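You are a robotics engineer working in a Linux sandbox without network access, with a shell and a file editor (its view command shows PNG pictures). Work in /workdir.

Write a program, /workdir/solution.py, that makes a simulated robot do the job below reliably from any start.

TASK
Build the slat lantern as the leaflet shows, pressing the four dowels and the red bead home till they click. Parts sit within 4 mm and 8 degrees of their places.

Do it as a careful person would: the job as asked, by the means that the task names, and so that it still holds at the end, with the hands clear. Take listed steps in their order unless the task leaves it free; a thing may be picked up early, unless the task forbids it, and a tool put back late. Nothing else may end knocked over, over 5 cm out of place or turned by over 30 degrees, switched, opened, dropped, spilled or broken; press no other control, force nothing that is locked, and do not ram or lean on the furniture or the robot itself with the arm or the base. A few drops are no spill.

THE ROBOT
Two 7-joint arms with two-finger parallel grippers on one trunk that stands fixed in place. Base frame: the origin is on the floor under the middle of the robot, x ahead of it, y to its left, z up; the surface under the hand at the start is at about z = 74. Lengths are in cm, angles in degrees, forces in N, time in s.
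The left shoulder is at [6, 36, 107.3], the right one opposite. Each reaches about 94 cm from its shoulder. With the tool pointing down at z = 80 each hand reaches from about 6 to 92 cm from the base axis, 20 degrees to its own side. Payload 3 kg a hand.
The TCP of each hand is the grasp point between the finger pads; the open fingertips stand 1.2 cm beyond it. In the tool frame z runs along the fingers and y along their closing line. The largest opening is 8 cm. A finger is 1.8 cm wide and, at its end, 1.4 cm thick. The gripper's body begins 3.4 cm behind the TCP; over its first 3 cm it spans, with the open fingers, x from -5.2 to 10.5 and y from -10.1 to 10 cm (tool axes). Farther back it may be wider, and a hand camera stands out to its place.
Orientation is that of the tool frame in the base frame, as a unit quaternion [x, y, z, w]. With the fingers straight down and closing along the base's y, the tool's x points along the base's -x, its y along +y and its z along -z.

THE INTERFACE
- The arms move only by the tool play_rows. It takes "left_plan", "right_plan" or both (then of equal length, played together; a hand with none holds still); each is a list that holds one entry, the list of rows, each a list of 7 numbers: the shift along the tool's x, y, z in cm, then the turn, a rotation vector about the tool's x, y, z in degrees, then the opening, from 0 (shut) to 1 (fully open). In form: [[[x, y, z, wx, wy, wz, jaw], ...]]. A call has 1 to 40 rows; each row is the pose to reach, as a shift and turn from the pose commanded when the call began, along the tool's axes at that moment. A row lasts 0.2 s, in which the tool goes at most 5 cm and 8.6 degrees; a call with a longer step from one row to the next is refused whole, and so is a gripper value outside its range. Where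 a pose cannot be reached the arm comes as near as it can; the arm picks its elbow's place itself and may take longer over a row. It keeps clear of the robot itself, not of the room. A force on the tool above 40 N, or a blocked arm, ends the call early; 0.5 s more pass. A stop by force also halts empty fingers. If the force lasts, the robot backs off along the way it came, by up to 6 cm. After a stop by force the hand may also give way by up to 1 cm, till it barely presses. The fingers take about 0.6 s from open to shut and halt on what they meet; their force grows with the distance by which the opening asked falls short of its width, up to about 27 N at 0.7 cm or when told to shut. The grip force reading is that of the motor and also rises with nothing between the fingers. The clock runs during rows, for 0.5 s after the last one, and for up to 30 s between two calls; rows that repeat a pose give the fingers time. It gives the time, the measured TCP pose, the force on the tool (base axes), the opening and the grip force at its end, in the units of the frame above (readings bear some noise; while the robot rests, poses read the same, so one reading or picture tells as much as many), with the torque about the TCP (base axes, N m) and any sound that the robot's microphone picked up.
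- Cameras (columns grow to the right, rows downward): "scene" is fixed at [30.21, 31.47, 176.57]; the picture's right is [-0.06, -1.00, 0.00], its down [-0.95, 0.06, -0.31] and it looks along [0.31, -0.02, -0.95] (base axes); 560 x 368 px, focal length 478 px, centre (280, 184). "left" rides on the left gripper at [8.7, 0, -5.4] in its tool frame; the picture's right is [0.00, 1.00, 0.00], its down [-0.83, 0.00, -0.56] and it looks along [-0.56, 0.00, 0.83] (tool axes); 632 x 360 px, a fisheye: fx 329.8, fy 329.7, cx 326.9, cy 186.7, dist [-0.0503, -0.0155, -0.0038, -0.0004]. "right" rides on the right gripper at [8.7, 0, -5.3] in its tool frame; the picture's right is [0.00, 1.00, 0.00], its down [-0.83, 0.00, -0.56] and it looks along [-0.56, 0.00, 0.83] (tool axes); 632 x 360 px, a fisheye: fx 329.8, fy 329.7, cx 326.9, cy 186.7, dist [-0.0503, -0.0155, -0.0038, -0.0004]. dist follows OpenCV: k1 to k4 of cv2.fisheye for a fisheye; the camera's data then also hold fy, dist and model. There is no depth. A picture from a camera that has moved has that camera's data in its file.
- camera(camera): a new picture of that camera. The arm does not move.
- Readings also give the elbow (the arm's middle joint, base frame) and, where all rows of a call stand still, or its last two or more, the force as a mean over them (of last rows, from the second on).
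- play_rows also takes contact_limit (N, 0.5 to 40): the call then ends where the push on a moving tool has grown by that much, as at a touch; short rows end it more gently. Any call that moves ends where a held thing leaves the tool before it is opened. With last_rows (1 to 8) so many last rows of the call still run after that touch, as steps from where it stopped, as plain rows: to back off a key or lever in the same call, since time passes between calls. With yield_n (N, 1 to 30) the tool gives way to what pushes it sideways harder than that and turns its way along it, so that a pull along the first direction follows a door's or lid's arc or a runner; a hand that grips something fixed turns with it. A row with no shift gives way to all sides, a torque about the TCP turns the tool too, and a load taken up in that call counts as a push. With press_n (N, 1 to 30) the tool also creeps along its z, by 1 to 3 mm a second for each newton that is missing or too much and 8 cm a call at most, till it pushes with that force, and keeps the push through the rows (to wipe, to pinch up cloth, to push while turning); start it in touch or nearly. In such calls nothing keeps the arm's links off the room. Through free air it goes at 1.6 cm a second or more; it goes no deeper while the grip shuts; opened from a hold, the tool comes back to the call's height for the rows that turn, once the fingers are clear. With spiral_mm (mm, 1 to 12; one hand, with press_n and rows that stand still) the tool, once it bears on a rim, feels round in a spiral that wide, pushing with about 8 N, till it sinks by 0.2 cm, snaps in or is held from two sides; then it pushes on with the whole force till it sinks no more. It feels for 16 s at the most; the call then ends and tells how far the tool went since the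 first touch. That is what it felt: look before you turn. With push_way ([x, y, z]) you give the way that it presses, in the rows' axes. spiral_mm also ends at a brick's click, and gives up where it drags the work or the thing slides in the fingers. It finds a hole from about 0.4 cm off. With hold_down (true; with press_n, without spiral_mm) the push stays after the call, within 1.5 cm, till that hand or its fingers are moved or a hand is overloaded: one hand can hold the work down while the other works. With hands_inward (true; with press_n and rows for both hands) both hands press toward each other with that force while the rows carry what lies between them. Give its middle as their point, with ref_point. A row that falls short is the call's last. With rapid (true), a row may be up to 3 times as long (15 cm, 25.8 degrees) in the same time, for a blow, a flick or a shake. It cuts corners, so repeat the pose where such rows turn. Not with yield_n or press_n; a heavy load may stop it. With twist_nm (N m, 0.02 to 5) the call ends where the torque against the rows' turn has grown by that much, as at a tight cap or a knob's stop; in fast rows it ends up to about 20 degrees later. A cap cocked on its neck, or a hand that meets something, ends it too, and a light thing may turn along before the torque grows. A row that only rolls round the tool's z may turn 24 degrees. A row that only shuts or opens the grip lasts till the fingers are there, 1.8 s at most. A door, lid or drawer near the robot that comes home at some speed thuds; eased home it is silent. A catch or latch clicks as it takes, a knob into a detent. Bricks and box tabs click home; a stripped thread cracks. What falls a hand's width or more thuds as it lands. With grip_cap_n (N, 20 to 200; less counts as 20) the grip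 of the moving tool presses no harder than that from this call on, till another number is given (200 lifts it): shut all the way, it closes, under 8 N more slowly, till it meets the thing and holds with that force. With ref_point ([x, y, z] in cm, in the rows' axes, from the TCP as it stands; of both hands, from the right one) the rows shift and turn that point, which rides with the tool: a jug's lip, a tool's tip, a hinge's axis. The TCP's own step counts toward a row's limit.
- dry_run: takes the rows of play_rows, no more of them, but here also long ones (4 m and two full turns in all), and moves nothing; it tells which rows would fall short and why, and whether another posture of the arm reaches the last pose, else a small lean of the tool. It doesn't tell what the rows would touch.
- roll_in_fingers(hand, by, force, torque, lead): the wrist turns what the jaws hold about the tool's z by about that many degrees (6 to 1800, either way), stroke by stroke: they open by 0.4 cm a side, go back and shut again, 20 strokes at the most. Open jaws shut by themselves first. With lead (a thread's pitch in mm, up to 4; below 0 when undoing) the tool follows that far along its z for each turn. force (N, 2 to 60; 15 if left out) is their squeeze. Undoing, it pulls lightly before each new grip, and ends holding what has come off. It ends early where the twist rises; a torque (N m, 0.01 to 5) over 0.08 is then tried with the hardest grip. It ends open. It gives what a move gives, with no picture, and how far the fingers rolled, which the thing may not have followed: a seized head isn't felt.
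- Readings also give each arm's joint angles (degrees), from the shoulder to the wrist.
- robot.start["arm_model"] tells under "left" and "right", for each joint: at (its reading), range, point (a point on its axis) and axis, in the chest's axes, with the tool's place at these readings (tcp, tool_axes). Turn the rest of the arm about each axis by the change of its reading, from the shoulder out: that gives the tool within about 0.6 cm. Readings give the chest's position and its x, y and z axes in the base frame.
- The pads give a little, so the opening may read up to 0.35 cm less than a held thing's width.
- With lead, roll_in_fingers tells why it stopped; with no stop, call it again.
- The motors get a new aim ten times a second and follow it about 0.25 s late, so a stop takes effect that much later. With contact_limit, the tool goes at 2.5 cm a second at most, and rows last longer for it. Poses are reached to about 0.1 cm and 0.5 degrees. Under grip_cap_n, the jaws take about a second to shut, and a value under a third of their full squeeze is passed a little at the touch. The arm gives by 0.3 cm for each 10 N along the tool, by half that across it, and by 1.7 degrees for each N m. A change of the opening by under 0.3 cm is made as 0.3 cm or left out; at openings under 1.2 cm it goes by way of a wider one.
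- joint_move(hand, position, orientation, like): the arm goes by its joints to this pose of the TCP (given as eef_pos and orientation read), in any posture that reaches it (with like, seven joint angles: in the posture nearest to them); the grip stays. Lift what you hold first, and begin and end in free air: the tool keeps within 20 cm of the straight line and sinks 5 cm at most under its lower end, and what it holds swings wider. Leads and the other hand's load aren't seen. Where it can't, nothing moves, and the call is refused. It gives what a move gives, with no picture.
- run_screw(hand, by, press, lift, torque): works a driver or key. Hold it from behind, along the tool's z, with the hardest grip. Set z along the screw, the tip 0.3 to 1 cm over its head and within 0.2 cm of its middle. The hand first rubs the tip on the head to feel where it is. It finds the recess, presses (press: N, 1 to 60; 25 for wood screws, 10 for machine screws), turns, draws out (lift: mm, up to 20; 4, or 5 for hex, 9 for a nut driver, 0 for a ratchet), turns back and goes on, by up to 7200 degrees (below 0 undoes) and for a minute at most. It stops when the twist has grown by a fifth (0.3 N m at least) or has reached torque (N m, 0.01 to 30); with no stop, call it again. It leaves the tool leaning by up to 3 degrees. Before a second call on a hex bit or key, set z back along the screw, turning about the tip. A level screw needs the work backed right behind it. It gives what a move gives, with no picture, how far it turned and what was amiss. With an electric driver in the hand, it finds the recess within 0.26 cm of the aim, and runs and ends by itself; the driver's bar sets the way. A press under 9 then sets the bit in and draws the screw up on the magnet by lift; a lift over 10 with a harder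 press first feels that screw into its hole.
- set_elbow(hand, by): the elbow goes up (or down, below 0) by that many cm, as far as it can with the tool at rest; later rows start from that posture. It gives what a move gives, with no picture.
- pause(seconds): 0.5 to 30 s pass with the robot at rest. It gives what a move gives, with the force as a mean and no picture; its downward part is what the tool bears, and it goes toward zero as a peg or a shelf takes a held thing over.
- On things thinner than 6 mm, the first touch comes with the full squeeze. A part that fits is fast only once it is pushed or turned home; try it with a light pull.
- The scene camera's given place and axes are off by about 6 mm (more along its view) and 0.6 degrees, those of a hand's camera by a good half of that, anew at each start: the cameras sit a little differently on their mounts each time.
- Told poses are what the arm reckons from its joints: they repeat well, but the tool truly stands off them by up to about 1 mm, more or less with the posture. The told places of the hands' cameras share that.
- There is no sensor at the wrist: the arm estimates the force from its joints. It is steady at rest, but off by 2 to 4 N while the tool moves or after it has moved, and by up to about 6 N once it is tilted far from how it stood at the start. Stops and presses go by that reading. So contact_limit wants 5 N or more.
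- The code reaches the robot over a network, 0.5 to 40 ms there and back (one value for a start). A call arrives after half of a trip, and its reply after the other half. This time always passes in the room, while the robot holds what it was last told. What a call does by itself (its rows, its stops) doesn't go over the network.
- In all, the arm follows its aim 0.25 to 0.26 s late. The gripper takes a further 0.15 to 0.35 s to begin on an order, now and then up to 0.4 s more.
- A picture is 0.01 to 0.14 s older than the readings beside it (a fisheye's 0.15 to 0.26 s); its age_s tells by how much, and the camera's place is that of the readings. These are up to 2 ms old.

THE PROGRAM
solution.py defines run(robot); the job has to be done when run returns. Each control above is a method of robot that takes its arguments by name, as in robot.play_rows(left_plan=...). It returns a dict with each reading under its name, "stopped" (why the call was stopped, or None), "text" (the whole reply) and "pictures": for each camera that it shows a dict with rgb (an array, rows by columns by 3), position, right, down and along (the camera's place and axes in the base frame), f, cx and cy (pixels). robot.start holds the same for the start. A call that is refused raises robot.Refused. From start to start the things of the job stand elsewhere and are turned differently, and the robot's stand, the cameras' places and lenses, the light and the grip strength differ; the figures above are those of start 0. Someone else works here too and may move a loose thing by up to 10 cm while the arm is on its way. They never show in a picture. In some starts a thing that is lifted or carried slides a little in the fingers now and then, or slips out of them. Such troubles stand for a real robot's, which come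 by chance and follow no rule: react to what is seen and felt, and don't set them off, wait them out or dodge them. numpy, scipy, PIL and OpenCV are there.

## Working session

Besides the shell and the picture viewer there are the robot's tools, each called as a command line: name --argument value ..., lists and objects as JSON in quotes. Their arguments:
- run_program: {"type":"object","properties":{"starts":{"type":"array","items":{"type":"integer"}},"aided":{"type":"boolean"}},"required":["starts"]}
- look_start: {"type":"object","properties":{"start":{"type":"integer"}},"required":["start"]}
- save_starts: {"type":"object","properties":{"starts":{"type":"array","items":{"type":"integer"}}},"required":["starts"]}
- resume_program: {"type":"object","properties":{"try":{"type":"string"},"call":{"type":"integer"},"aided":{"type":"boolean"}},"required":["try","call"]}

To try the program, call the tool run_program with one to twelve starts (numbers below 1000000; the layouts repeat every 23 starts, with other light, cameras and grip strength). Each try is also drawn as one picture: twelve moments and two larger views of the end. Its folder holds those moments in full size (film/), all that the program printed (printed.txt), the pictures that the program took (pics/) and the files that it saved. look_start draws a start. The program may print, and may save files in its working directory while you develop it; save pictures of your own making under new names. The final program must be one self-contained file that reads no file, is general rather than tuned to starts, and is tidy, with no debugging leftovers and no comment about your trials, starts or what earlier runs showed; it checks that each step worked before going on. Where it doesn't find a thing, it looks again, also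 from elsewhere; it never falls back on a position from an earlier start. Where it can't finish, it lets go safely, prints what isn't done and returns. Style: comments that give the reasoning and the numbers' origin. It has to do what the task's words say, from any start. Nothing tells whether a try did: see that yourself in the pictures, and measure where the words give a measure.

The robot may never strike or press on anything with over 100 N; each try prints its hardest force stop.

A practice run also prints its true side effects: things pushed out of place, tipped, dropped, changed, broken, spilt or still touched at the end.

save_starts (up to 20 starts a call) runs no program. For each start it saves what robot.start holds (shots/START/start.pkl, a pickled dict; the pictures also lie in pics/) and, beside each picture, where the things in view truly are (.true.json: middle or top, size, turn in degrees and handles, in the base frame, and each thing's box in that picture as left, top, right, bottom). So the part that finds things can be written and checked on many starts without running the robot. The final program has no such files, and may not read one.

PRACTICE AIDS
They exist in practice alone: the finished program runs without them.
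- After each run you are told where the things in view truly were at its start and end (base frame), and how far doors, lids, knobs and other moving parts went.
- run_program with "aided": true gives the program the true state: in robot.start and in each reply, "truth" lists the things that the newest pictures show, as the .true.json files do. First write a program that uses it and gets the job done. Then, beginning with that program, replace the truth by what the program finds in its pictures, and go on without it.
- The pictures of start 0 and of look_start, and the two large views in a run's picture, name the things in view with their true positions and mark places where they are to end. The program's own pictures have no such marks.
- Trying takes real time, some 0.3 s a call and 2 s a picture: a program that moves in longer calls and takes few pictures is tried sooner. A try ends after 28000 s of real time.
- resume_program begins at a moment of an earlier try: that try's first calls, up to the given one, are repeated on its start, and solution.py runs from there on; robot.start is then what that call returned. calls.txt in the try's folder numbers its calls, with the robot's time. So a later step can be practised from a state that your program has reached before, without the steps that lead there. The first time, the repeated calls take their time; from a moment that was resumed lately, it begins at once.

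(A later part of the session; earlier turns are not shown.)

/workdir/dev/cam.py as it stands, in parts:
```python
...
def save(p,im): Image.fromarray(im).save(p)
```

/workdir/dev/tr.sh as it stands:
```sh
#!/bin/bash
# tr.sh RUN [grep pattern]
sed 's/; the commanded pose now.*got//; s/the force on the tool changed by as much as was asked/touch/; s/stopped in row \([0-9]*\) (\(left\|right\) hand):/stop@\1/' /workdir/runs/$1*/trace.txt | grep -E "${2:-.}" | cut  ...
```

```bash
cd /workdir; dev/tr.sh 017_start9 . 170 | grep -v "travel\|refit base\|register\|lifted None\|down None" | sed 's/ \+/ /g' | cut -c1-150
```

```text
[25] ===== tea light : build tea light left [73.22 -2.59 74. ] 0 0 5.26 (0.00,0.00,2.40 r[ -0. -0. -105.])
[30] refit tea light 0.94 [-0. 0.05 0. ] 0.00
[32] gripped tea light 3.48 [ 1.3 -0.8 -0.3] (0.01,0.00,1.96 r[ 0. 179.8 -0.1])
[36] load tea light 1.00 (0.24,-0.06,-0.22 r[-0.1 -1.8 -0. ])
[36] aim [-0.15 0.12 0.32] [0.59 1.75 0.18] [11.3 51.4 7.7 82.3 -8. 47.1 7.6]
[38] lower None [0.07 0.02 0.14] [ 2.3 -0.3 2.1] 3.48
[41] sits tea light 0.98 (-0.08,0.01,0.00 r[0. 0. 0.])
[41] ===== shade : shift blue slat left [72.41 23.89 74. ] -12 4 2.30 (59.40,11.10,74.00 r[0. 0. 0.])
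[46] refit blue slat 1.00 [ 0.07 -0.09 0. ] -0.02
[48] gripped blue slat 1.78 [ 1.7 -0.5 0.5] (3.65,0.00,2.45 r[ 0.1 167.8 -0.1])
[53] load blue slat 0.99 (-0.06,-0.11,-0.06 r[0.3 0.1 0.5])
[55] lower stop@15 touch [ 0.07 -0.01 0.37] [ 3.1 -1.2 1.8] 1.78
[58] refit blue slat 1.00 [ 0.02 -0.01 0. ] -0.32
[58] ===== shade : build shade left [55.01 21.49 74. ] 0 0 7.30 (0.00,0.00,2.40 r[ -0. -0. -105.])
[61] refit shade 0.68 [-0.05 0.04 0. ] 0.00
[63] gripped shade 5.89 [1.5 0.7 1.3] (0.02,0.00,5.35 r[ -0. -179.8 -0.2])
[66] load shade 0.73 (0.06,-0.10,0.01 r[-0.1 -1.7 -0. ])
[66] aim [ 0.15 -0.02 -0.02] [ 0.36 1.64 -0.49] [ 9.4 44.7 10.1 84.3 -9.3 51.6 8.9]
[68] lower stop@19 touch [ 0.05 -0.03 0.34] [ 3.7 -0.1 1.5] 5.89
[71] sits shade 0.70 (-0.00,-0.01,0.00 r[0. 0. 0.])
[71] ===== dowel : build dowel left [79.45 -0.59 74.4 ] 12 0 2.30 (-4.30,-4.30,0.95 r[ -0. -0. -105.])
[74] refit rack 0.78 [0.01 0.02 0. ] 0.20
[76] gripped dowel 0.79 [ 2.6 -0.8 0.7] (1.75,0.00,8.82 r[ -0. -168.3 -0. ])
[83] load dowel 0.89 (-0.07,-0.13,-0.15 r[-0.2 1.1 0. ])
[83] aim [-0.11 0.12 0.19] [-0.19 -0.77 0.21] [ 13.5 49.4 8. 78.8 -10.8 40.5 11.5]
[85] lower stop@10 touch [-0.07 -0.05 0.89] [ 3.1 -1.5 -2.3] 0.79
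[86] press 30 {'spiral_mm': 3} None False [79.3 10.52 84.12] [-3.8 -1.8 7.6] (-4.22,-4.57,0.98 r[ 0.3 0.2 -104.9])
[88] load dowel 0.82 (-0.27,-0.15,0.10 r[-1. 1. 0.])
[88] in (0.05,-0.03,0.14 r[-1. 1.3 0.2]) 1.65
[95] lower None [ 0.03 -0.13 0.57] [2.3 0. 6.6] 0.00
[96] press 30 {} None True [79.49 10.09 86.34] [-1.1 -1. 29.5] None
[98] sits dowel 0.66 (0.02,0.10,0.00 r[0. 0. 0.])
[98] ===== dowel : build dowel left [79.43 -4.57 74.4 ] 20 0 2.30 (4.30,-4.30,0.95 r[ -0. -0. -105.])
[102] refit rack 0.77 [-0.05 0.02 0. ] 0.03
[104] gripped dowel 0.79 [ 2.9 0.5 -0.8] (2.80,0.00,8.56 r[ -0. -160.3 -0.1])
[111] load dowel 0.81 (-0.03,-0.06,-0.06 r[ 0. -1. 0.])
[111] aim [0.22 0.03 0.04] [-0.01 0.94 -1.05] [ 8.2 41.9 5.3 95.6 -8.4 23.2 5.4]
[113] lower stop@9 touch [ 0.08 -0.01 1.13] [ 2.4 -0.1 -2.4] 0.79
[114] press 30 {'spiral_mm': 3} stop@8 it sank and bears again, or is held from two sides; the commanded pose is now the measured one True [78.89 19.0
[117] sits dowel 0.87 (0.04,-0.01,0.00 r[0. 0. 0.])
[117] ===== dowel : build dowel left [79.38 -8.55 74.4 ] 28 0 2.30 (-4.30,4.30,0.95 r[ -0. -0. -105.])
[121] refit rack 0.79 [ 0.05 -0.01 0. ] -0.07
[123] gripped dowel 0.79 [ 2.5 -2.2 -1.7] (4.05,0.00,8.07 r[ -0.1 -152. -0.2])
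[130] load dowel 0.83 (-0.03,-0.08,-0.10 r[-0.1 0.1 0. ])
[130] aim [0.06 0.02 0.14] [0.21 0.19 1.13] [ 24.9 34.5 -4.5 113.5 -13.8 4. 21. ]
[132] lower stop@6 touch [0.01 0.01 1.32] [ 0.9 -1.6 -2.1] 0.79
[133] press 30 {'spiral_mm': 3} stop@8 it sank and bears again, or is held from two sides; the commanded pose is now the measured one True [70.48 10.2
[136] sits dowel 0.65 (-0.01,-0.02,0.00 r[0. 0. 0.])
[136] ===== dowel : build dowel left [ 79.43 -12.56 74.4 ] 36 0 2.30 (4.30,4.30,0.95 r[ -0. -0. -105.])
[140] refit rack 0.81 [-0.08 0.01 0. ] 0.64
[142] gripped dowel 0.74 [ 1.8 -1.3 -1. ] (5.18,0.00,7.46 r[ 0.1 -143.8 0.2])
[149] load dowel 0.88 (-0.07,-0.01,-0.09 r[ 0.3 -0.3 0. ])
[149] aim [0.16 0.03 0.09] [-0.4 0.31 -0.41] [ 19.6 32.6 -6.6 123.4 -10.9 -12.1 13.5]
[151] lower stop@6 touch [ 0.01 -0. 1.54] [ 2.1 -1.9 -0.7] 0.74
[152] press 30 {'spiral_mm': 3} stop@8 it sank and bears again, or is held from two sides; the commanded pose is now the measured one True [70.13 18.7
[155] sits dowel 0.79 (-0.15,-0.02,0.00 r[0. 0. 0.])
[155] ===== red slat : build red slat left [60.27 38.19 74. ] 0 0 3.30 (0.00,-4.30,2.40 r[0. 0. 0.])
[160] refit red slat 1.00 [0.06 0.01 0. ] -0.02
[162] gripped red slat 1.74 [ 2.2 -3.4 0.6] (0.01,0.00,1.53 r[-180. -0.2 0.2])
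[166] load red slat 0.98 (-0.16,0.03,-0.09 r[ 0.3 -0.4 -0. ])
[166] aim [0.04 0.01 0.06] [-0.46 -0.54 -0.63] [ -0.4 55.2 26.1 67.2 -23.8 62.7 -61.1]
[168] lower None [-0.01 0.01 -0. ] [ 3.4 -0.9 0.1] 1.74
[169] load red slat 1.00 (-0.04,-0.02,0.05 r[-0.3 1. 0.1])
[169] in (-0.08,-0.00,6.65 r[-0.5 1. -0.4]) 1.09
[172] sits red slat 0.92 (0.01,-0.01,0.00 r[ 0. 0. -0.2])
[172] ===== red slat : slide red slat left [74.54 47.74 74. ] 0 0 0.00 [ 0. -5. 0.]
[177] refit red slat 1.00 [ 0.02 -0.05 0. ] -0.09
[179] lower stop@10 touch [ 0.02 -0.02 0.52] [ 2.6 -1. -0.6] 0.00
[180] drag None [ 0. -3. 0.] [2.3 2.1 0.9]
[183] refit red slat 1.00 [-0.01 0.09 0. ] -0.00
[185] lower stop@12 touch [-0. 0.01 0.52] [ 2.8 -0.5 -0.9] 0.00
[186] drag None [ 0. -2.68 0. ] [2.5 3.4 0.5]
[189] refit red slat 1.00 [-0.01 0.17 0. ] 0.10
[189] ===== red slat : build red slat left [74.58 42.94 74. ] 0 0 3.30 (0.00,4.30,2.40 r[ 0. 0. 180.])
[193] refit red slat 1.00 [-0.01 0.01 0. ] 0.07
[195] gripped red slat 1.76 [ 1.7 -1. -0.1] (0.01,0.00,1.42 r[ 0.6 179.8 -0.2])
[198] load red slat 1.00 (0.20,0.00,-0.06 r[-0.1 -0.1 -0.3])
[198] aim [ 0.05 0.22 -0.03] [0.37 0.13 0.37] [ -6. 40.2 28.8 95.5 -23.7 50.4 -56.2]
[200] lower None [ 0.05 -0.02 -0.02] [ 2.4 -1.7 0.7] 1.76
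[201] load red slat 1.00 (-0.01,-0.03,-0.00 r[-0.1 0.1 0. ])
[201] in (0.08,0.06,6.57 r[-0.2 0.1 0.2]) 0.22
[204] sits red slat 0.84 (-0.09,-0.05,0.00 r[ 0. 0. -0.1])
[204] ===== orange slat : build orange slat left [62.6 28.24 74. ] 0 0 3.30 (-4.30,0.00,3.90 r[ 0. 0. 90.])
[208] refit orange slat 0.98 [0.03 0.03 0. ] 0.00
[210] gripped orange slat 1.74 [ 2.1 -2.3 0.8] (0.05,0.00,1.53 r[179.9 -0.2 -0. ])
[214] load orange slat 0.99 (-0.01,0.08,-0.06 r[0.4 0.3 0. ])
[214] aim [-0.15 -0.05 0.09] [ 0.7 0.27 -0.75] [ 9.5 47.2 14.7 78.4 -12.6 55.9 28.7]
[216] lower None [0. 0.04 0.02] [ 2.8 -0.4 0.1] 1.74
[217] load orange slat 0.87 (0.01,-0.04,-0.02 r[ 0.1 -0.1 -0.1])
[217] in (0.04,-0.02,5.11 r[ 0. -0.2 -0.2]) 0.25
[220] sits orange slat 0.79 (-0.02,0.00,0.00 r[0. 0. 0.])
[220] ===== orange slat : build orange slat left [74.69 32.62 74. ] 0 0 3.30 (4.30,-0.00,3.90 r[ -0. -0. -90.])
[224] refit orange slat 1.00 [0.01 0.04 0. ] 0.07
[226] gripped orange slat 1.74 [ 2. -1.5 -1.7] (0.01,0.00,1.49 r[ 0.1 180. -0.2])
[229] load orange slat 0.98 (-0.06,-0.04,-0.07 r[-0.1 -0.1 0.1])
[229] aim [-0. 0.14 0.12] [-0.23 0.26 0.55] [ 1.4 41.9 15.7 88.1 -13.5 51.8 23.1]
[231] lower None [-0.03 -0.01 0.02] [ 2.4 -1.4 -0.3] 1.74
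[232] load orange slat 0.98 (0.03,0.01,0.02 r[ 0. 0.1 -0. ])
[232] in (-0.02,0.00,5.13 r[ 0.2 -0.1 0.1]) 0.25
[235] sits orange slat 0.66 (-0.03,0.00,0.00 r[ 0. 0. -0.])
[235] ===== yellow slat : build yellow slat left [75.91 37.38 74. ] 0 0 3.30 (-0.00,-4.30,5.40 r[ 0. 0. 180.])
[239] refit yellow slat 1.00 [0.02 0. 0. ] -0.10
[241] gripped yellow slat 1.74 [ 1. -1.7 -0.6] (-0.00,0.00,1.56 r[ 0.5 179.7 -0.4])
[244] load yellow slat 0.92 (0.20,-0.02,0.00 r[-0.2 -0.7 -0. ])
[244] aim [0.07 0.1 0.04] [ 0.75 -0.27 -0.04] [ -1.4 55.8 27.9 67.1 -25.8 63.4 -60.8]
[246] lower None [0.04 0. 0.04] [2.3 0. 0.3] 1.74
[247] load yellow slat 0.98 (-0.01,0.01,-0.01 r[ 0. 0.3 -0. ])
[247] in (-0.02,0.05,3.63 r[0.1 0.4 0.1]) 0.42
[250] sits yellow slat 1.00 (-0.07,0.01,0.00 r[ 0. 0. -0.1])
[250] ===== yellow slat : slide yellow slat left [59.85 44.08 74. ] 0 2 0.00 [ 0. -1. 0.]
[255] refit yellow slat 1.00 [-0.01 -0.05 0. ] -0.13
[257] lower stop@10 touch [ 0.01 -0.01 0.53] [2.3 0. 0.7] 0.00
[258] drag None [ 0. -1.06 0. ] [2. 3.6 2. ]
[261] refit yellow slat 1.00 [-0.03 -0.03 0. ] 0.12
[261] ===== yellow slat : build yellow slat left [59.86 43.05 74. ] 0 0 3.30 (0.00,4.30,5.40 r[ 0. 0. 180.])
[265] refit yellow slat 0.98 [0.04 0.1 0. ] -0.01
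[266] down stop@10 the arm was blocked; the commanded pose is now the measured one [ 0.12 -0.04 3.52] [ 1.3 0. -1.5] [-19. 28.8 10.3 126.8 -11.4 25.4 
[267] TROUBLE the fingers met something on their way down
[289] missing [] []
[289] ===== yellow slat : build yellow slat left [59.87 43.11 74. ] 0 0 3.30 (0.00,4.30,5.40 r[ 0. 0. 180.])
[294] refit yellow slat 0.97 [0.03 0.03 0. ] 0.03
[296] gripped yellow slat 1.76 [ 3.3 -0.7 -2.1] (0.03,0.00,1.49 r[ -0.3 -179.9 0.2])
[299] load yellow slat 0.97 (0.19,0.01,0.01 r[-0.1 -0. -0.2])
[299] aim [ 0. 0.19 -0.02] [ 0.01 -0.25 0.5 ] [ -1.5 38.8 23.4 95.6 -18.9 49.7 -58.9]
[301] lower None [-0.01 0.04 -0.04] [ 2.9 -0.4 -0.1] 1.76
[302] load yellow slat 0.91 (0.01,-0.04,0.01 r[-0.3 -0.4 0. ])
[302] in (0.01,-0.02,3.56 r[-0.5 -0.4 0.2]) 0.66
[305] sits yellow slat 1.00 (-0.06,-0.01,0.00 r[0. 0. 0.1])
[305] ===== green slat : build green slat left [60.61 5.37 74. ] 0 0 3.30 (-4.30,0.00,6.90 r[ -0. -0. -90.])
[309] refit green slat 1.00 [-0. 0.02 0. ] -0.05
[311] gripped green slat 1.75 [1.5 0.8 0. ] (0.03,0.00,1.50 r[ -0.5 179.8 0.2])
[314] load green slat 0.84 (0.06,-0.08,-0.09 r[-0.1 0.4 0.1])
[314] aim [-0.09 0.08 -0.01] [ 0.42 -0.04 0.08] [13.4 46.3 9.5 78.8 -8.2 55.4 26.8]
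[316] lower None [ 0. -0.03 0. ] [2.9 0.2 0.1] 1.75
[317] load green slat 0.88 (-0.03,0.05,-0.02 r[ 0.3 -0.1 0. ])
[317] in (0.02,-0.01,2.08 r[0.3 0.3 0. ]) 0.43
[320] sits green slat 0.96 (-0.04,-0.00,0.00 r[0. 0. 0.1])
[320] ===== green slat : slide green slat left [89.23 42.64 74. ] 0 4.70 0.00 [-0.71 -0.71 0. ]
[324] refit green slat 1.00 [0.02 0.02 0. ] -0.05
[326] lower stop@10 touch [ 0.05 -0.03 0.5 ] [ 1.7 -0.8 0.2] 0.00
[327] drag None [-0.81 -0.81 0. ] [2.8 0.3 0.4]
[330] refit green slat 1.00 [-0.05 -0.1 0. ] 0.08
[330] ===== green slat : shift green slat left [88.49 41.91 74. ] 4 4 3.30 (60.90,5.10,74.00 r[ 0. 0. 180.])
[334] refit green slat 0.99 [-0.04 0.05 0. ] 0.03
[336] gripped green slat 1.78 [ 2.3 -1.1 -0.1] (-3.89,0.00,1.85 r[179.9 0.5 -6.7])
[340] load green slat 1.00 (-0.02,0.04,-0.13 r[-0.1 -0.6 0.3])
[342] lower stop@15 touch [-0.02 0. 0.31] [ 2.4 -1.7 -0.6] 1.78
[345] refit green slat 0.88 [-0.03 -0.01 0. ] 0.20
[345] ===== green slat : build green slat left [60.87 5.09 74. ] 0 0 3.30 (4.30,-0.00,6.90 r[ 0. 0. 90.])
[348] refit green slat 1.00 [ 0. -0.02 0. ] 0.07
[350] gripped green slat 1.74 [ 2.5 -1.2 0.2] (-0.04,0.00,1.46 r[179.9 -0.4 0. ])
[353] load green slat 0.95 (-0.03,0.04,-0.11 r[-0.4 -0.7 -0.3])
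[353] aim [-0.04 0.14 0.16] [-0.38 -0.71 0.75] [ 5.9 41.1 10.1 88.4 -8.4 51.2 20.1]
[355] lower None [ 0.04 0.08 -0.05] [ 2.1 -1.8 -0.4] 1.74
[356] load green slat 1.00 (0.02,0.06,0.03 r[-0.3 0.5 -0.1])
[356] in (-0.01,-0.07,2.08 r[-0.2 0.7 0.3]) 0.69
[359] sits green slat 0.98 (-0.00,-0.02,0.00 r[0. 0. 0.2])
[359] ===== blue slat : build blue slat left [61.58 32.45 74. ] 0 0 3.30 (-0.00,-4.30,8.40 r[ 0. 0. 180.])
[363] refit blue slat 1.00 [0.04 0.05 0. ] 0.11
[365] gripped blue slat 1.74 [ 2.9 -0.1 -0.8] (-0.03,0.00,1.58 r[ -0. 179.9 0.5])
[369] load blue slat 0.98 (0.18,-0.04,-0.06 r[-0.5 0.2 -0.2])
[369] aim [0.15 0.26 0.03] [-0.36 -0.26 0.43] [ 0.9 53.8 23.6 69. -22. 61. -61.8]
[371] lower None [0.04 0. 0.03] [ 3.6 -1.3 0.5] 1.74
[372] load blue slat 0.97 (-0.01,0.03,0.00 r[ 0.4 -0.3 0.2])
[372] in (0.05,0.05,0.64 r[ 0.4 -0.4 0.2]) 0.61
[375] sits blue slat 0.97 (-0.00,0.01,0.00 r[0. 0. 0.1])
[375] ===== blue slat : build blue slat left [59.44 11.07 74. ] 0 0 3.30 (0.00,4.30,8.40 r[ 0. 0. 180.])
[379] refit blue slat 1.00 [-0.01 0.05 0. ] -0.01
[381] gripped blue slat 1.75 [ 2.3 -0.9 -0.2] (0.00,0.00,1.49 r[ -0. 180. 0.2])
[384] load blue slat 0.97 (0.24,0.00,-0.07 r[ 0.3 -0.3 -0.1])
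[384] aim [0.04 0.21 0.03] [ 0.3 0.68 -0.35] [ -4.3 39.3 26.5 96.1 -22. 49.4 -56.3]
[386] lower None [ 0.01 -0.03 0.04] [2.2 0.3 0.8] 1.75
[387] load blue slat 0.97 (-0.00,-0.03,0.02 r[ 0.1 0.3 -0. ])
[387] in (0.06,0.03,0.65 r[ 0.3 0.2 -0.3]) 0.31
[390] sits blue slat 0.96 (-0.00,-0.00,0.00 r[ 0. 0. -0.2])
[390] ===== roof : build roof left [ 63.8 -15.01 74. ] 0 0 3.50 (0.00,0.00,9.90 r[0. 0. 0.])
[394] refit roof 0.81 [0.05 0.02 0. ] 0.08
[396] gripped roof 2.26 [ 2.7 -0.9 -0.5] (0.00,0.00,2.07 r[-162.2 -77.8 0.4])
[398] TROUBLE the fingers missed the roof
[420] missing [] []
[420] ===== roof : build roof left [ 63.76 -15.02 74. ] 0 0 3.50 (0.00,0.00,9.90 r[0. 0. 0.])
[425] refit roof 0.87 [0.05 0. 0. ] 0.13
[427] gripped roof 2.26 [ 2.9 -0.3 -1.2] (-0.00,0.00,2.07 r[162.3 77.8 0.5])
[429] TROUBLE the fingers missed the roof
[451] missing [] []
[451] ===== roof : build roof left [ 63.7 -15.12 74. ] 0 0 3.50 (0.00,0.00,9.90 r[0. 0. 0.])
[456] refit roof 0.86 [0.04 0.03 0. ] 0.25
[458] gripped roof 2.26 [ 1.6 -1.2 -0.3] (-0.02,0.00,2.05 r[162.4 77.6 0. ])
[460] TROUBLE the fingers missed the roof
```

View /workdir/runs/017_start9/film.png

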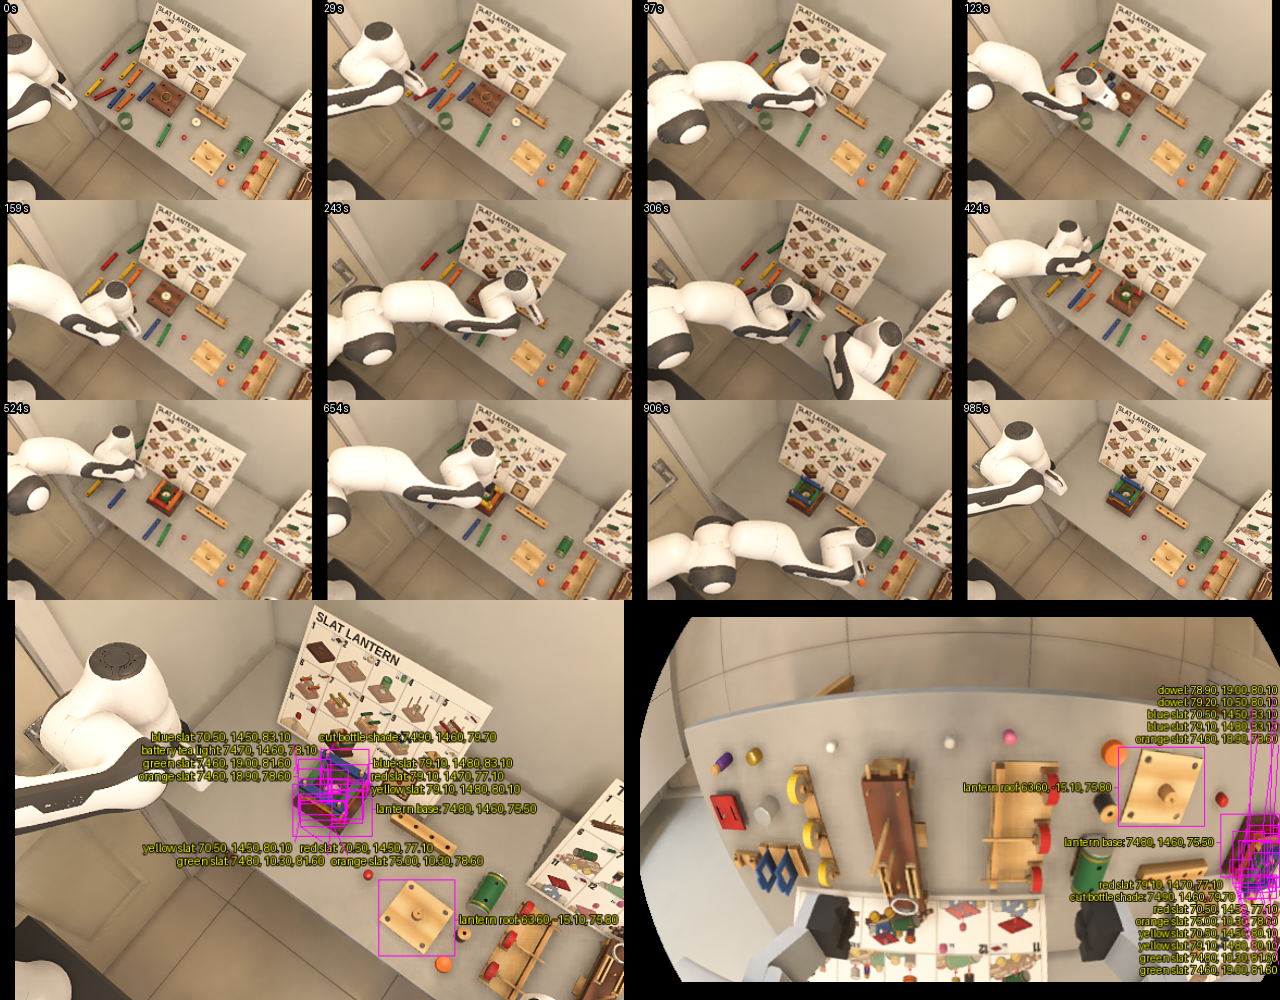

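```bash
cd /workdir && ls -la --time-style=full-iso runs/017_start9/{solution.py,film.png,state0025.pkl,trace.txt} runs/017_start10/{solution.py,film.png,state0025.pkl,trace.txt} | cut -c30-; dev/tr.sh 017_start9 '^\[(26[0-9]|29[0-5])\]' 220 | sed 's/ \+/ /g'; grep -A12 "^\[266\]" runs/017_start9/replies.txt | cut -c1-200; echo; dev/tr.sh 017_start10 . 220 | sed 's/ \+/ /g' | awk '/slide yellow/{f=1} f' | head -60; dev/tr.sh 017_start10 'load|press|TROUBLE|DOUBT' 120 | sed 's/ \+/ /g'
```

```text
398 1970-01-01 00:00:00.000000000 +0000 runs/017_start10/film.png
221 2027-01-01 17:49:53.218217092 +0000 runs/017_start10/solution.py
940 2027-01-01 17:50:45.034689654 +0000 runs/017_start10/state0025.pkl
527 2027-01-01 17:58:57.230568710 +0000 runs/017_start10/trace.txt
555 1970-01-01 00:00:00.000000000 +0000 runs/017_start9/film.png
221 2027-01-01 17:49:54.026954781 +0000 runs/017_start9/solution.py
940 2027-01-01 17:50:45.580866515 +0000 runs/017_start9/state0025.pkl
914 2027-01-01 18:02:40.915395302 +0000 runs/017_start9/trace.txt
[260] travel left 1 None [61.86 43.13 83.2 ] [ -6.9 24.6 -0.4 124.4 0.5 30.9 82.4] [ 26.49 38.5 132.6 ]
[261] refit yellow slat 1.00 [-0.03 -0.03 0. ] 0.12
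[261] ===== yellow slat : build yellow slat left [59.86 43.05 74. ] 0 0 3.30 (0.00,4.30,5.40 r[ 0. 0. 180.])
[264] travel left 2 None [59.82 43. 81.92] [-24.3 25. 15.7 128.2 -14.2 28.3 3.4] [ 25.62 42.4 132.6 ]
[265] refit yellow slat 0.98 [0.04 0.1 0. ] -0.01
[266] down stop@10 the arm was blocked; the commanded pose is now the measured one [ 0.12 -0.04 3.52] [ 1.3 0. -1.5] [-19. 28.8 10.3 126.8 -11.4 25.4 0.9]
[267] TROUBLE the fingers met something on their way down
[268] travel left 3 None [57.93 35.59 96.98] [-17.3 3. 17.8 131.3 -1.2 45.9 1.3] [ 15.79 36.39 138.51]
[293] travel left 2 None [59.83 43.13 82.06] [-12.7 23.9 4.8 128.2 -4.8 28.1 -3.2] [ 25.98 39.79 132.79]
[294] refit yellow slat 0.97 [0.03 0.03 0. ] 0.03
[295] down None [ 0.03 -0.04 -0.01] [ 3.2 -0.7 -2.2] [-12.1 33.5 3.9 125.8 -5.7 20.8 -3.2]
[266] play_rows {'contact_limit': 10.0}
time_s: 575.6
left_eef_pos: [60.02, 43.11, 79.02]
left_orientation: [-0.004, 1.0, -0.001, -0.002]
left_wrist_force: [1.3, 0.0, -1.5]
left_ft_torque: [-0.03, 0.11, -0.02]
left_width: 3.3
left_finger_force: 0.0
left_joint angles: [-19.0, 28.8, 10.3, 126.8, -11.4, 25.4, 0.9]
left_elbow: [27.6, 41.88, 131.1]
right_eef_pos: [52.04, -42.02, 103.12]
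right_orientation: [-0.001, 1.0, -0.001, -0.001]
right_wrist_force: [0.1, 0.7, -0.7]

[313] ===== yellow slat : slide yellow slat left [63.65 48.89 74. ] 16 0 0.00 [ 0. -6. 0.]
[317] travel left 2 None [63.74 48.33 83.17] [ 23.4 33.1 -32.8 119.7 2. 31. 86.1] [ 28.9 30.91 130. ]
[318] refit yellow slat 0.97 [ 0.01 -0.01 0. ] 0.17
[319] down None [0.06 0.03 0.07] [ 2.6 -1.2 -0.2] [ 18.4 40.4 -28.7 117.7 5.6 25. 84. ]
[320] lower stop@10 touch [-0. -0.09 0.53] [ 2.6 -0.7 0.8] 0.00
[321] drag None [ 0. -3. 0.] [ 1.8 -1. 2.1]
[323] travel left 1 None [63.73 45.51 83.15] [ 26.9 32.7 -33.3 120.3 2.4 31.6 88.7] [ 28.5 29.71 130.21]
[324] refit yellow slat 0.98 [-0.02 1.32 0. ] -0.41
[325] down None [0.07 0.06 0.01] [ 1.5 -1.1 -0.3] [ 20.4 40.4 -29.2 118. 5.6 25.4 84.7]
[326] lower stop@8 the force on the tool passed its limit at 40 N (the readings are from after the stop); the commanded pose is now the measured one [-0.01 -0.09 0.54] [ 2. -1. 0.] 0.00
[327] drag None [ 0. -3. 0.] [ 1.6 -0.7 -0.6]
[329] travel left 1 None [63.71 44.17 83.22] [ 28.6 32.5 -33.8 120.6 2.6 31.8 89.3] [ 28.2 29.09 130.2 ]
[330] refit yellow slat 0.00 [0. 0. 0.] 0.00
[330] TROUBLE the yellow slat isn't where it was
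[36] load tea light 0.97 (0.17,-0.08,-0.13 r[-0.1 -1.4 0. ])
[49] load shade 0.60 (-0.02,-0.10,0.10 r[-0.3 -1.6 -0. ])
[66] load dowel 0.69 (-0.08,-0.07,-0.10 r[ 0.4 0.3 -0. ])
[69] press 30 {'spiral_mm': 3} None False [78.49 10.38 84.11] [-3.2 -1.5 8.2] (-4.14,-4.47,1.07 r[ -0. -0.1 -120.9]
[71] load dowel 0.61 (-0.04,-0.15,0.11 r[-1.1 0.3 0. ])
[79] press 30 {} None True [78.93 10.02 86.31] [ 1. -1.1 28.7] None
[94] load dowel 0.82 (-0.17,-0.10,-0.03 r[-0.1 0.3 0. ])
[97] press 30 {'spiral_mm': 3} stop@8 it sank and bears again, or is held from two sides; the commanded pose is now the 
[113] load dowel 0.72 (-0.06,-0.06,-0.09 r[-0.2 1.3 0. ])
[116] press 30 {'spiral_mm': 3} None False [70.1 9.13 84.21] [-2.8 -0.4 6.5] (-4.41,4.04,1.10 r[ -0.3 0.4 -121.1]
[118] load dowel 0.72 (-0.30,-0.09,0.04 r[-0.5 0.6 0. ])
[126] press 30 {} None True [70.41 8.7 86.38] [ 0.5 -0.3 31. ] None
[142] load dowel 0.91 (-0.10,-0.04,0.05 r[ 0. 0.2 -0. ])
[145] press 30 {'spiral_mm': 3} stop@8 it sank and bears again, or is held from two sides; the commanded pose is now the
[151] TROUBLE the left hand was stopped on its way (stop@10 the arm was blocked; the commanded pose is now the measured 
[180] TROUBLE the fingers met something on their way down
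[212] load red slat 1.00 (0.11,0.02,-0.06 r[-0.1 -0.4 0.2])
[215] load red slat 1.00 (-0.00,-0.05,0.03 r[-0.3 -0.1 0.1])
[229] load red slat 1.00 (0.24,0.01,-0.08 r[ 0.1 -1. -0.1])
[232] load red slat 1.00 (-0.01,0.00,-0.02 r[ 0.3 0.8 -0.1])
[245] load orange slat 0.97 (-0.05,0.12,-0.08 r[-0.2 0.3 -0.1])
[248] load orange slat 0.96 (0.02,-0.02,-0.00 r[-0.1 -0.2 0.1])
[259] TROUBLE the left hand was stopped on its way (stop@5 the held thing left the tool; the commanded pose is now the m
[292] load orange slat 0.96 (0.09,0.08,-0.01 r[ 0.2 -0.1 -0. ])
[295] load orange slat 0.96 (-0.00,0.00,-0.02 r[-0.1 0.1 0. ])
[307] load yellow slat 1.00 (0.07,0.01,-0.06 r[ 0.5 -0.3 0.1])
[310] load yellow slat 1.00 (-0.00,-0.00,0.01 r[ 0.3 0. -0.1])
[330] TROUBLE the yellow slat isn't where it was
```

```bash
cd /workdir && dev/tr.sh 017_start10 '^\[(14[89]|15[0-3]|17[3-9]|18[0-2]|20[2-9]|25[0-9]|260|28[0-9])\]' 220 | sed 's/ \+/ /g'; grep -A22 "^\[\(151\|179\|259\)\]" runs/017_start10/replies.txt | grep -v "^right_\|chest" | cut -c1-200; python3 - <<'E'
from PIL import Image
import glob
fs=sorted(glob.glob('/workdir/runs/017_start10/s03[12]*over*'))+glob.glob('/workdir/runs/017_start10/s0330*')+glob.glob('/workdir/runs/017_start10/s0178*')
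print(fs)
W=Image.new('RGB',(1422,810))
for k,f in enumerate(fs[:4]): W.paste(Image.open(f).resize((711,405)),(k%2*711,k//2*405))
W.save('/workdir/v/a.png')
E
```

```text
[148] refit base 0.76 [ 0.03 -0.04 0. ] 0.02
[148] sits dowel 0.77 (-0.12,0.01,0.00 r[0. 0. 0.])
[148] ===== red slat : build red slat left [61.45 43.33 74. ] 0 0 3.30 (0.00,-4.30,2.40 r[ 0. 0. 180.])
[151] travel left 2 stop@10 the arm was blocked; the commanded pose is now the measured one [61.67 42.05 89.25] [-31.9 18.1 25.4 126.3 -11.3 36. 3.1] [ 22.2 41.91 135.01]
[151] TROUBLE the left hand was stopped on its way (stop@10 the arm was blocked; the commanded pose is now the measured one)
[152] travel left 3 None [57.99 35.57 96.99] [-29.8 3.2 30.4 131.3 -2.4 45.6 2.3] [ 15.8 36.82 138.41]
[173] missing [] []
[173] ===== red slat : build red slat left [61.45 43.34 74. ] 0 0 3.30 (0.00,-4.30,2.40 r[ 0. 0. 180.])
[177] travel left 2 None [61.39 43.24 81.98] [-23.3 26.7 15. 124.8 -14. 29.9 5.5] [ 26.4 42.5 132. ]
[178] refit red slat 1.00 [0.01 0.06 0. ] 0.02
[179] down stop@9 the arm was blocked; the commanded pose is now the measured one [0.11 0.09 3.92] [ 2.1 -0.7 0.7] [-18.1 29.9 9.6 123.6 -10.1 27.4 2.5]
[180] TROUBLE the fingers met something on their way down
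[181] travel left 3 None [58.07 35.66 97.07] [-15.9 3.1 16.3 130.9 -0.6 46.2 0.5] [ 15.91 36.42 138.4 ]
[202] missing [] []
[202] ===== red slat : build red slat left [61.47 43.34 74. ] 0 0 3.30 (0.00,-4.30,2.40 r[ 0. 0. 180.])
[206] travel left 2 None [61.41 43.38 81.94] [-11.9 25.9 4.1 125. -3.7 29.2 -1.7] [ 26.89 39.8 132.09]
[207] refit red slat 1.00 [-0.01 0.04 0. ] 0.06
[208] down None [ 0.05 -0.04 0.06] [ 0.9 -1.1 0.4] [-11.1 34.9 3.1 122.5 -4.6 22.7 -1. ]
[209] gripped red slat 1.76 [ 0.8 -1.1 0.4] (0.05,0.00,1.56 r[ 0.1 -180. -0. ])
[251] refit base 0.81 [0.06 0.01 0. ] 0.23
[251] sits orange slat 0.78 (-0.01,-0.03,0.00 r[0. 0. 0.2])
[251] ===== orange slat : build orange slat left [58.93 16.67 74. ] 0 2 3.30 (4.30,-0.00,3.90 r[ 0. 0. 90.])
[254] travel left 2 None [58.51 18.63 82.03] [ -2.8 26.7 19.9 125.8 -17.3 30. -48.1] [ 27.3 34.21 132.01]
[255] refit orange slat 0.99 [0.01 0. 0. ] -0.07
[256] down None [ 0. -0.09 0.01] [ 1.5 0.1 -0.7] [ 0.7 35.8 15.4 123.1 -22. 23.7 -45.2]
[257] gripped orange slat 1.73 [ 1.6 0. -0.7] (-1.91,0.00,1.52 r[179.9 -0.4 -0.4])
[258] lifted None 1.73 [ 1. -0.8 -1.9]
[259] travel left 3 stop@5 the held thing left the tool; the commanded pose is now the measured one [59.65 18.46 87.46] [ -3.7 21.2 21.7 123.8 -12.4 37.3 -44.2] [ 24.68 34.19 133.98]
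[259] TROUBLE the left hand was stopped on its way (stop@5 the held thing left the tool; the commanded pose is now the measured one)
[280] travel right 3 None [65.99 -6.39 96.97] [24.2 26.5 2.4 96.8 -1. 56.7 56.8] [ 25.5 -26.89 131.9 ]
[282] missing ['orange slat'] [('orange slat', array([58.9 , 16.36, 74. ]))]
[282] ===== orange slat : build orange slat left [58.9 16.36 74. ] 4 2 3.30 (4.30,-0.00,3.90 r[ 0. 0. 90.])
[286] travel left 2 None [58.4 18.74 82.09] [ 10. 24.6 7.5 128.1 0.3 25.5 -62.3] [ 26.12 31.41 132.59]
[287] refit orange slat 0.98 [-0. 0.03 0. ] -0.05
[288] down None [ 0.01 0.06 -0.02] [ 1.3 -1. -1.5] [ 10.5 34.3 7. 125.1 -0.6 19. -62. ]
[289] gripped orange slat 1.73 [ 1.4 -1.1 -1.6] (-1.97,0.00,1.69 r[179.7 -0.3 -6.5])
[151] play_rows {}
time_s: 351.9
left_eef_pos: [61.67, 42.05, 89.25]
left_orientation: [-0.016, 1.0, -0.008, 0.016]
left_wrist_force: [1.6, 0.4, -1.9]
left_ft_torque: [0.14, 0.06, -0.11]
left_width: 3.28
left_finger_force: 0.1
left_joint angles: [-31.9, 18.1, 25.4, 126.3, -11.3, 36.0, 3.1]
left_elbow: [22.2, 41.91, 135.01]
left joints allow a turn about the tool's z of: [240.0, -120.0]
the left forearm leant on something, up to 21 N
stops so far: 1
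--
[179] play_rows {'contact_limit': 10.0}
time_s: 411.9
left_eef_pos: [61.56, 43.49, 79.42]
left_orientation: [-0.029, 1.0, -0.002, -0.003]
left_wrist_force: [2.1, -0.7, 0.7]
left_ft_torque: [0.15, 0.16, -0.17]
left_width: 3.28
left_finger_force: 0.0
left_joint angles: [-18.1, 29.9, 9.6, 123.6, -10.1, 27.4, 2.5]
left_elbow: [28.1, 41.8, 130.59]
left joints allow a turn about the tool's z of: [240.0, -160.0]
the left forearm leant on something, up to 33 N
stops so far: 2
--
[259] play_rows {}
time_s: 577.1
left_eef_pos: [59.65, 18.46, 87.46]
left_orientation: [0.579, 0.815, -0.002, -0.002]
left_wrist_force: [0.7, -1.2, 0.1]
left_ft_torque: [0.12, 0.02, -0.11]
left_width: 0.0
left_finger_force: 21.3
left_joint angles: [-3.7, 21.2, 21.7, 123.8, -12.4, 37.3, -44.2]
left_elbow: [24.68, 34.19, 133.98]
left joints allow a turn about the tool's z of: [190.0, -210.0]
heard: thud
stops so far: 2
['/workdir/runs/017_start10/s0318_over_yellow_slat.jpg', '/workdir/runs/017_start10/s0324_over_yellow_slat.jpg', '/workdir/runs/017_start10/s0330_over_yellow_slat.jpg', '/workdir/runs/017_start10/s0178_over_red_slat.jpg']
```

View /workdir/v/a.png

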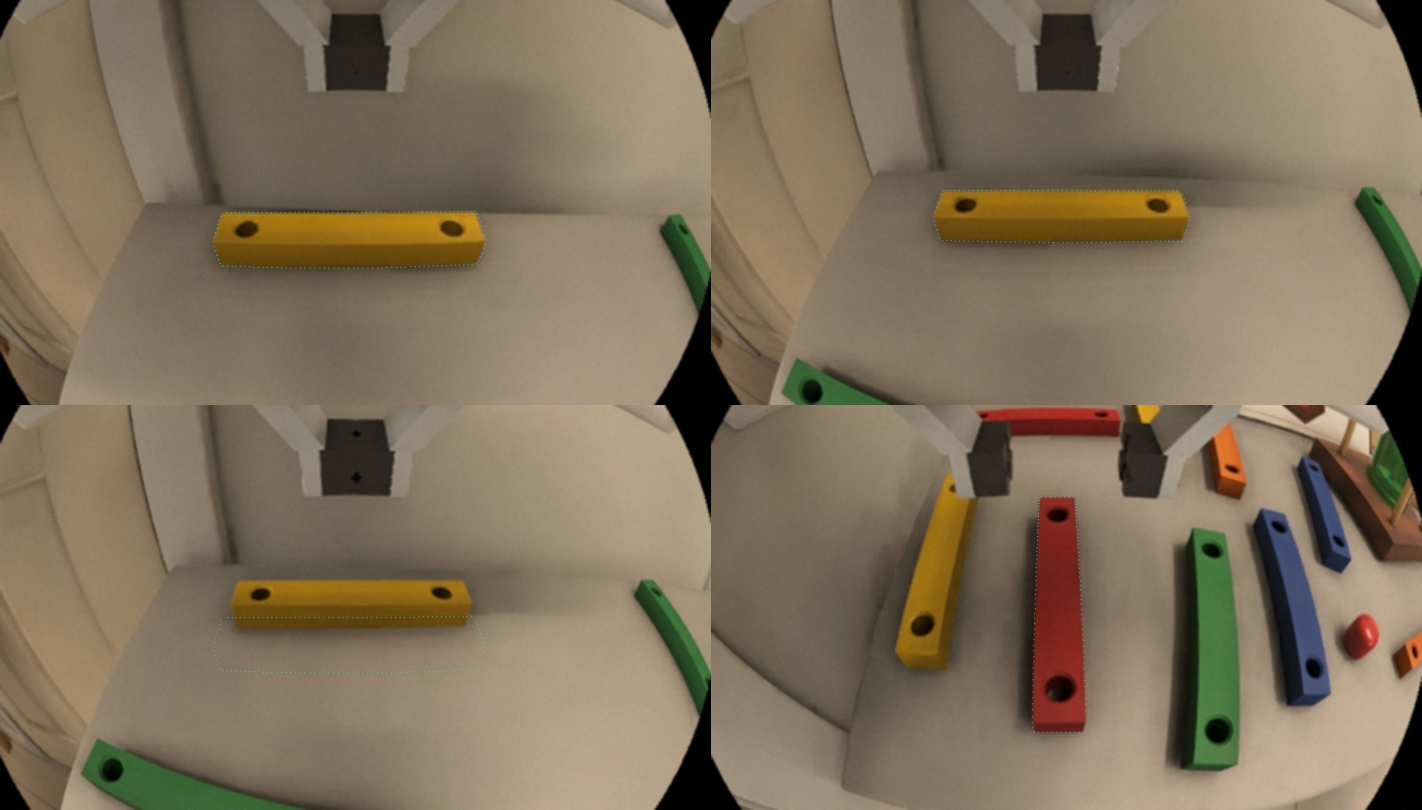

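```bash
cd /workdir && sed -n '28,33p' runs/017_start10/calls.txt | cut -c1-300; grep -h "leant\|lean" runs/*/replies.txt | sort | uniq -c; grep -h "travel left" runs/017_*/trace.txt | sed 's/ \+/ /g' | awk '{print}' | sed 's/travel left//' | cut -c1-130 | sed -n '8,75p'
```

```text
28 86.7 s play_rows
29 88.2 s play_rows
30 88.3 s camera
31 92.3 s play_rows
32 93.8 s play_rows
33 95.9 s play_rows
      1 the left forearm leant on something, up to 21 N
      1 the left forearm leant on something, up to 32 N
      1 the left forearm leant on something, up to 33 N
[35]  3 None [73.59 13.74 79.96] [ 7.9 46. 10.9 96.7 -14.5 26.5 5.1] [ 33.9 30.6 123.41]
[43]  3 None [66.79 0.61 85.97] [ 17.5 42.5 15.4 89.3 -13.4 49.8 7.7] [ 31.31 25.7 125.21]
[48]  3 None [73.59 13.73 86.15] [ 8.9 43.3 11.6 86.8 -10.7 50.9 2.2] [ 33. 30.11 124.8 ]
[56]  3 None [78.24 -0.06 89.72] [ 17.7 54.5 13.8 64.9 -14. 50.4 6. ] [ 34.29 24.9 119.11]
[62]  2 None [78.37 10.08 86.11] [ 10.4 48.5 11.8 81.4 -12.7 39. 4.4] [ 34.21 29.1 122.22]
[75]  3 None [78.38 10.09 92.87] [13.2 50.4 10.6 63.6 -9.1 66.5 8.7] [ 34.42 27.8 121.18]
[84]  2 None [77.47 -3.49 89.55] [ 20.5 52.2 11.8 72. -14. 37.2 7.3] [ 33.4 23.9 120.32]
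[90]  5 None [77.15 18.67 86.26] [ 10. 39.8 3.7 99.3 -12. 21.2 16.4] [ 31.99 30.91 126.32]
[103]  2 None [76.75 -6.99 89.17] [ 23.4 52.4 10.2 75.6 -15.8 25.2 9.2] [ 32.89 22.7 120.11]
[109]  2 None [69.76 9.08 86.27] [ 17.4 34.4 3.8 113.7 -16.3 4.1 13.8] [ 29.32 28.09 128.69]
[122]  3 None [70.1 8.9 92.91] [11.8 34.9 13.6 90.6 -9.7 55.5 -1.2] [ 29.8 29.1 128.61]
[132]  2 None [ 76.14 -10.37 88.83] [ 26.9 54.3 7.6 76.7 -16.9 13.5 10.7] [ 32.59 21.2 119.1 ]
[138]  4 None [68.5 17.5 86.34] [ 9.4 31.7 2.6 125. -22.2 -13.5 12.9] [ 29.21 31.8 129.91]
[151]  2 stopped in row 10 (left hand): the arm was blocked; the commanded pose is now the measured one [61.67 42.05 89.25] [-31.9
[152]  3 None [57.99 35.57 96.99] [-29.8 3.2 30.4 131.3 -2.4 45.6 2.3] [ 15.8 36.82 138.41]
[154]  3 None [ 72.01 37.58 101.88] [-23.3 31.8 28.7 83.4 -14.4 79.1 6.9] [ 28.5 41.4 130.29]
[156]  2 None [70.01 21.61 95.01] [-22.6 32.5 40.9 100.3 -24.9 56.5 -42.1] [ 28.58 39.6 130.6 ]
[158]  2 None [68.06 15.61 94. ] [ -6.9 29.1 28.4 102. -16.9 53.1 28.7] [ 27.99 34.7 131.4 ]
[160]  3 None [70.05 9.61 95.01] [ 6.4 33.8 19.6 90.3 -12.7 58.4 84.6] [ 29.6 30.6 129.2]
[162]  3 None [59.91 -0.41 98.98] [ 2.8 26.2 35.8 100.5 -17.7 58.8 30.1] [ 25.7 30.2 132.7]
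[177]  2 None [61.39 43.24 81.98] [-23.3 26.7 15. 124.8 -14. 29.9 5.5] [ 26.4 42.5 132. ]
[181]  3 None [58.07 35.66 97.07] [-15.9 3.1 16.3 130.9 -0.6 46.2 0.5] [ 15.91 36.42 138.4 ]
[183]  3 None [ 71.91 37.61 101.97] [-12.4 29. 14.1 84.5 -6.9 77.3 2.7] [ 28.21 38.8 131.1 ]
[185]  2 None [70.06 21.62 94.98] [-11.6 28.8 27.7 100.5 -16.1 54.8 -47.1] [ 27.89 36.61 131.5 ]
[187]  2 None [68. 15.56 93.98] [ 3. 27.1 17. 102.3 -9.5 52.1 24.1] [ 27.2 32.48 131.89]
[189]  3 None [70.05 9.62 94.96] [14.1 32.5 10.1 90.9 -6.5 57.1 81.1] [ 28.79 28.8 129.61]
[191]  3 None [59.95 -0.4 99.02] [ 13.4 23.6 23.5 100.6 -11.3 57.8 26.3] [ 24.3 28.3 133.21]
[206]  2 None [61.41 43.38 81.94] [-11.9 25.9 4.1 125. -3.7 29.2 -1.7] [ 26.89 39.8 132.09]
[211]  3 None [78.02 14.37 87.44] [ 2.9 51.9 20.4 71.5 -18.5 59.8 -56.3] [ 35.51 31.63 120.7 ]
[222]  2 None [76.6 45.36 81.93] [ 0.9 47.5 -10.3 86. 9.8 47.3 80.3] [ 34.82 37. 122.6 ]
[228]  5 None [69.31 13.09 87.56] [ -1.4 37.9 24.4 97.3 -18.9 49.3 -51.7] [ 31.4 33.21 127.61]
[238]  2 None [75.74 31.89 81.99] [-3. 44.9 7.6 90.4 -7.7 45.2 -3.2] [ 34.1 36.4 123.91]
[244]  3 None [74.26 9.52 87.5 ] [14.9 45.7 8.3 79.8 -7.2 54.9 33. ] [ 33.1 27.6 123.49]
[254]  2 None [58.51 18.63 82.03] [ -2.8 26.7 19.9 125.8 -17.3 30. -48.1] [ 27.3 34.21 132.01]
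[259]  3 stopped in row 5 (left hand): the held thing left the tool; the commanded pose is now the measured one [59.65 18.46 87.46
[261]  3 None [58.02 35.63 97.04] [-12.2 2.9 12.6 131.2 -0.7 45.8 1. ] [ 15.81 36.3 138.37]
[263]  3 None [ 71.96 37.57 101.89] [-9.7 28.9 10.7 84.3 -5.3 77.4 1.9] [ 28.28 38.31 131. ]
[265]  2 None [70. 21.6 95. ] [ -9.3 28. 25. 100.8 -14.1 54.3 -48.8] [ 27.7 36.01 131.68]
[267]  2 None [67.95 15.58 94.04] [ 5.3 26.7 14.4 102.4 -8.1 52. 23.1] [ 27. 32.02 131.99]
[269]  3 None [70.01 9.61 95.03] [17.7 32.2 5.7 90.8 -3.8 57.4 79.6] [ 28.4 28.02 129.71]
[271]  3 None [60.05 -0.4 98.95] [ 17.1 23.3 19.1 100.4 -8.9 57.6 24.9] [ 24. 27.6 133.19]
[286]  2 None [58.4 18.74 82.09] [ 10. 24.6 7.5 128.1 0.3 25.5 -62.3] [ 26.12 31.41 132.59]
[291]  3 None [70.94 17.75 87.51] [ 24.1 33.8 -9. 102. 5. 40.2 20.9] [ 28.8 27.19 129. ]
[301]  2 None [76.06 37.29 82.04] [ 5.5 45.2 -7.8 89.7 7.7 45.6 -5.6] [ 34.2 34.39 123.71]
[306]  3 None [77.89 14.32 87.31] [ 10.2 49.7 9.4 73.2 -8.6 57.4 -60.9] [ 34.69 29.52 121.49]
[317]  2 None [63.74 48.33 83.17] [ 23.4 33.1 -32.8 119.7 2. 31. 86.1] [ 28.9 30.91 130. ]
[323]  1 None [63.73 45.51 83.15] [ 26.9 32.7 -33.3 120.3 2.4 31.6 88.7] [ 28.5 29.71 130.21]
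[329]  1 None [63.71 44.17 83.22] [ 28.6 32.5 -33.8 120.6 2.6 31.8 89.3] [ 28.2 29.09 130.2 ]
[4]  2 None [58.39 35.45 97.01] [ -6.9 3.4 7.5 130.6 -0.1 45.6 0.7] [ 16.11 36.09 138.39]
[6]  3 None [ 72.41 37.52 101.97] [-5.8 29.5 6. 82.8 -3.4 77.8 0.7] [ 28.7 37.5 130.8]
[8]  2 None [70.39 21.51 95.01] [ -3.6 27.7 18.6 99.9 -10.5 54.2 -50.8] [ 27.71 34.71 131.62]
[10]  2 None [68.37 15.47 93.94] [ 10.6 27. 8.6 101.3 -4.9 52.2 21.2] [ 26.99 30.8 131.79]
[12]  3 None [70.38 9.51 95.03] [22.2 32.8 0.3 89.6 -0.4 57.8 77.7] [ 28.28 26.9 129.42]
[14]  3 None [60.47 -0.5 99.03] [21.8 23.4 13.7 99.4 -6.3 57.9 22.8] [ 23.79 26.8 133.1 ]
[29]  2 None [73.17 -2.55 82.5 ] [23.9 60.3 9.7 61.4 -9.6 58.7 3.9] [ 34.2 22.01 115.9 ]
[35]  2 None [74.78 14.49 79.61] [11.3 51.4 7.7 82.3 -8. 47.1 7.6] [ 35. 29.11 120.59]
[45]  2 None [66.94 24.17 82.1 ] [ -22.4 37. 31.7 116.6 -46.3 25.5 -139.4] [ 30.4 41.4 128.3]
[52]  3 None [63.49 11.14 78.62] [11.7 43.1 11.9 98.4 -4.7 50.7 24.7] [ 32.6 28.81 124.9 ]
[60]  3 None [55.01 21.5 85.92] [ 2.7 15.1 13.2 135.4 -7. 29.9 5. ] [ 21.9 33.39 135.7 ]
[65]  3 None [74.68 14.58 86.06] [ 9.4 44.7 10.1 84.3 -9.3 51.6 8.9] [ 33.4 30. 124.1]
[73]  3 None [78.15 0.03 89.74] [ 18.5 53.6 12.3 66.4 -12.5 49. 5.7] [ 34.1 24.79 119.6 ]
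[79]  2 None [79.09 10.33 86.15] [ 13.5 49.4 8. 78.8 -10.8 40.5 11.5] [ 34.19 28.11 121.59]
[92]  3 None [79.09 10.36 92.85] [14.1 52.5 8.9 59.5 -7.5 68.7 7.2] [ 34.8 27.4 120.09]
[101]  2 None [77.38 -3.42 89.55] [ 21.3 51.6 10.5 73. -12.4 36.2 6. ] [ 33.21 23.82 120.6 ]
[107]  5 None [78.52 18.97 86.22] [ 8.2 41.9 5.3 95.6 -8.4 23.2 5.4] [ 32.82 31.39 125.41]
[120]  2 None [76.63 -6.83 89.3 ] [ 24.8 51.7 8.2 76.6 -12.9 24.6 7.8] [ 32.6 22.41 120.49]
[126]  2 None [70.39 10.23 86.19] [ 24.9 34.5 -4.5 113.5 -13.8 4. 21. ] [ 28.69 26.21 128.7 ]
[139]  2 None [ 75.93 -10.33 88.85] [ 28. 53.7 6.3 77.5 -14.1 13.4 9.5] [ 32.27 21.01 119.41]
```

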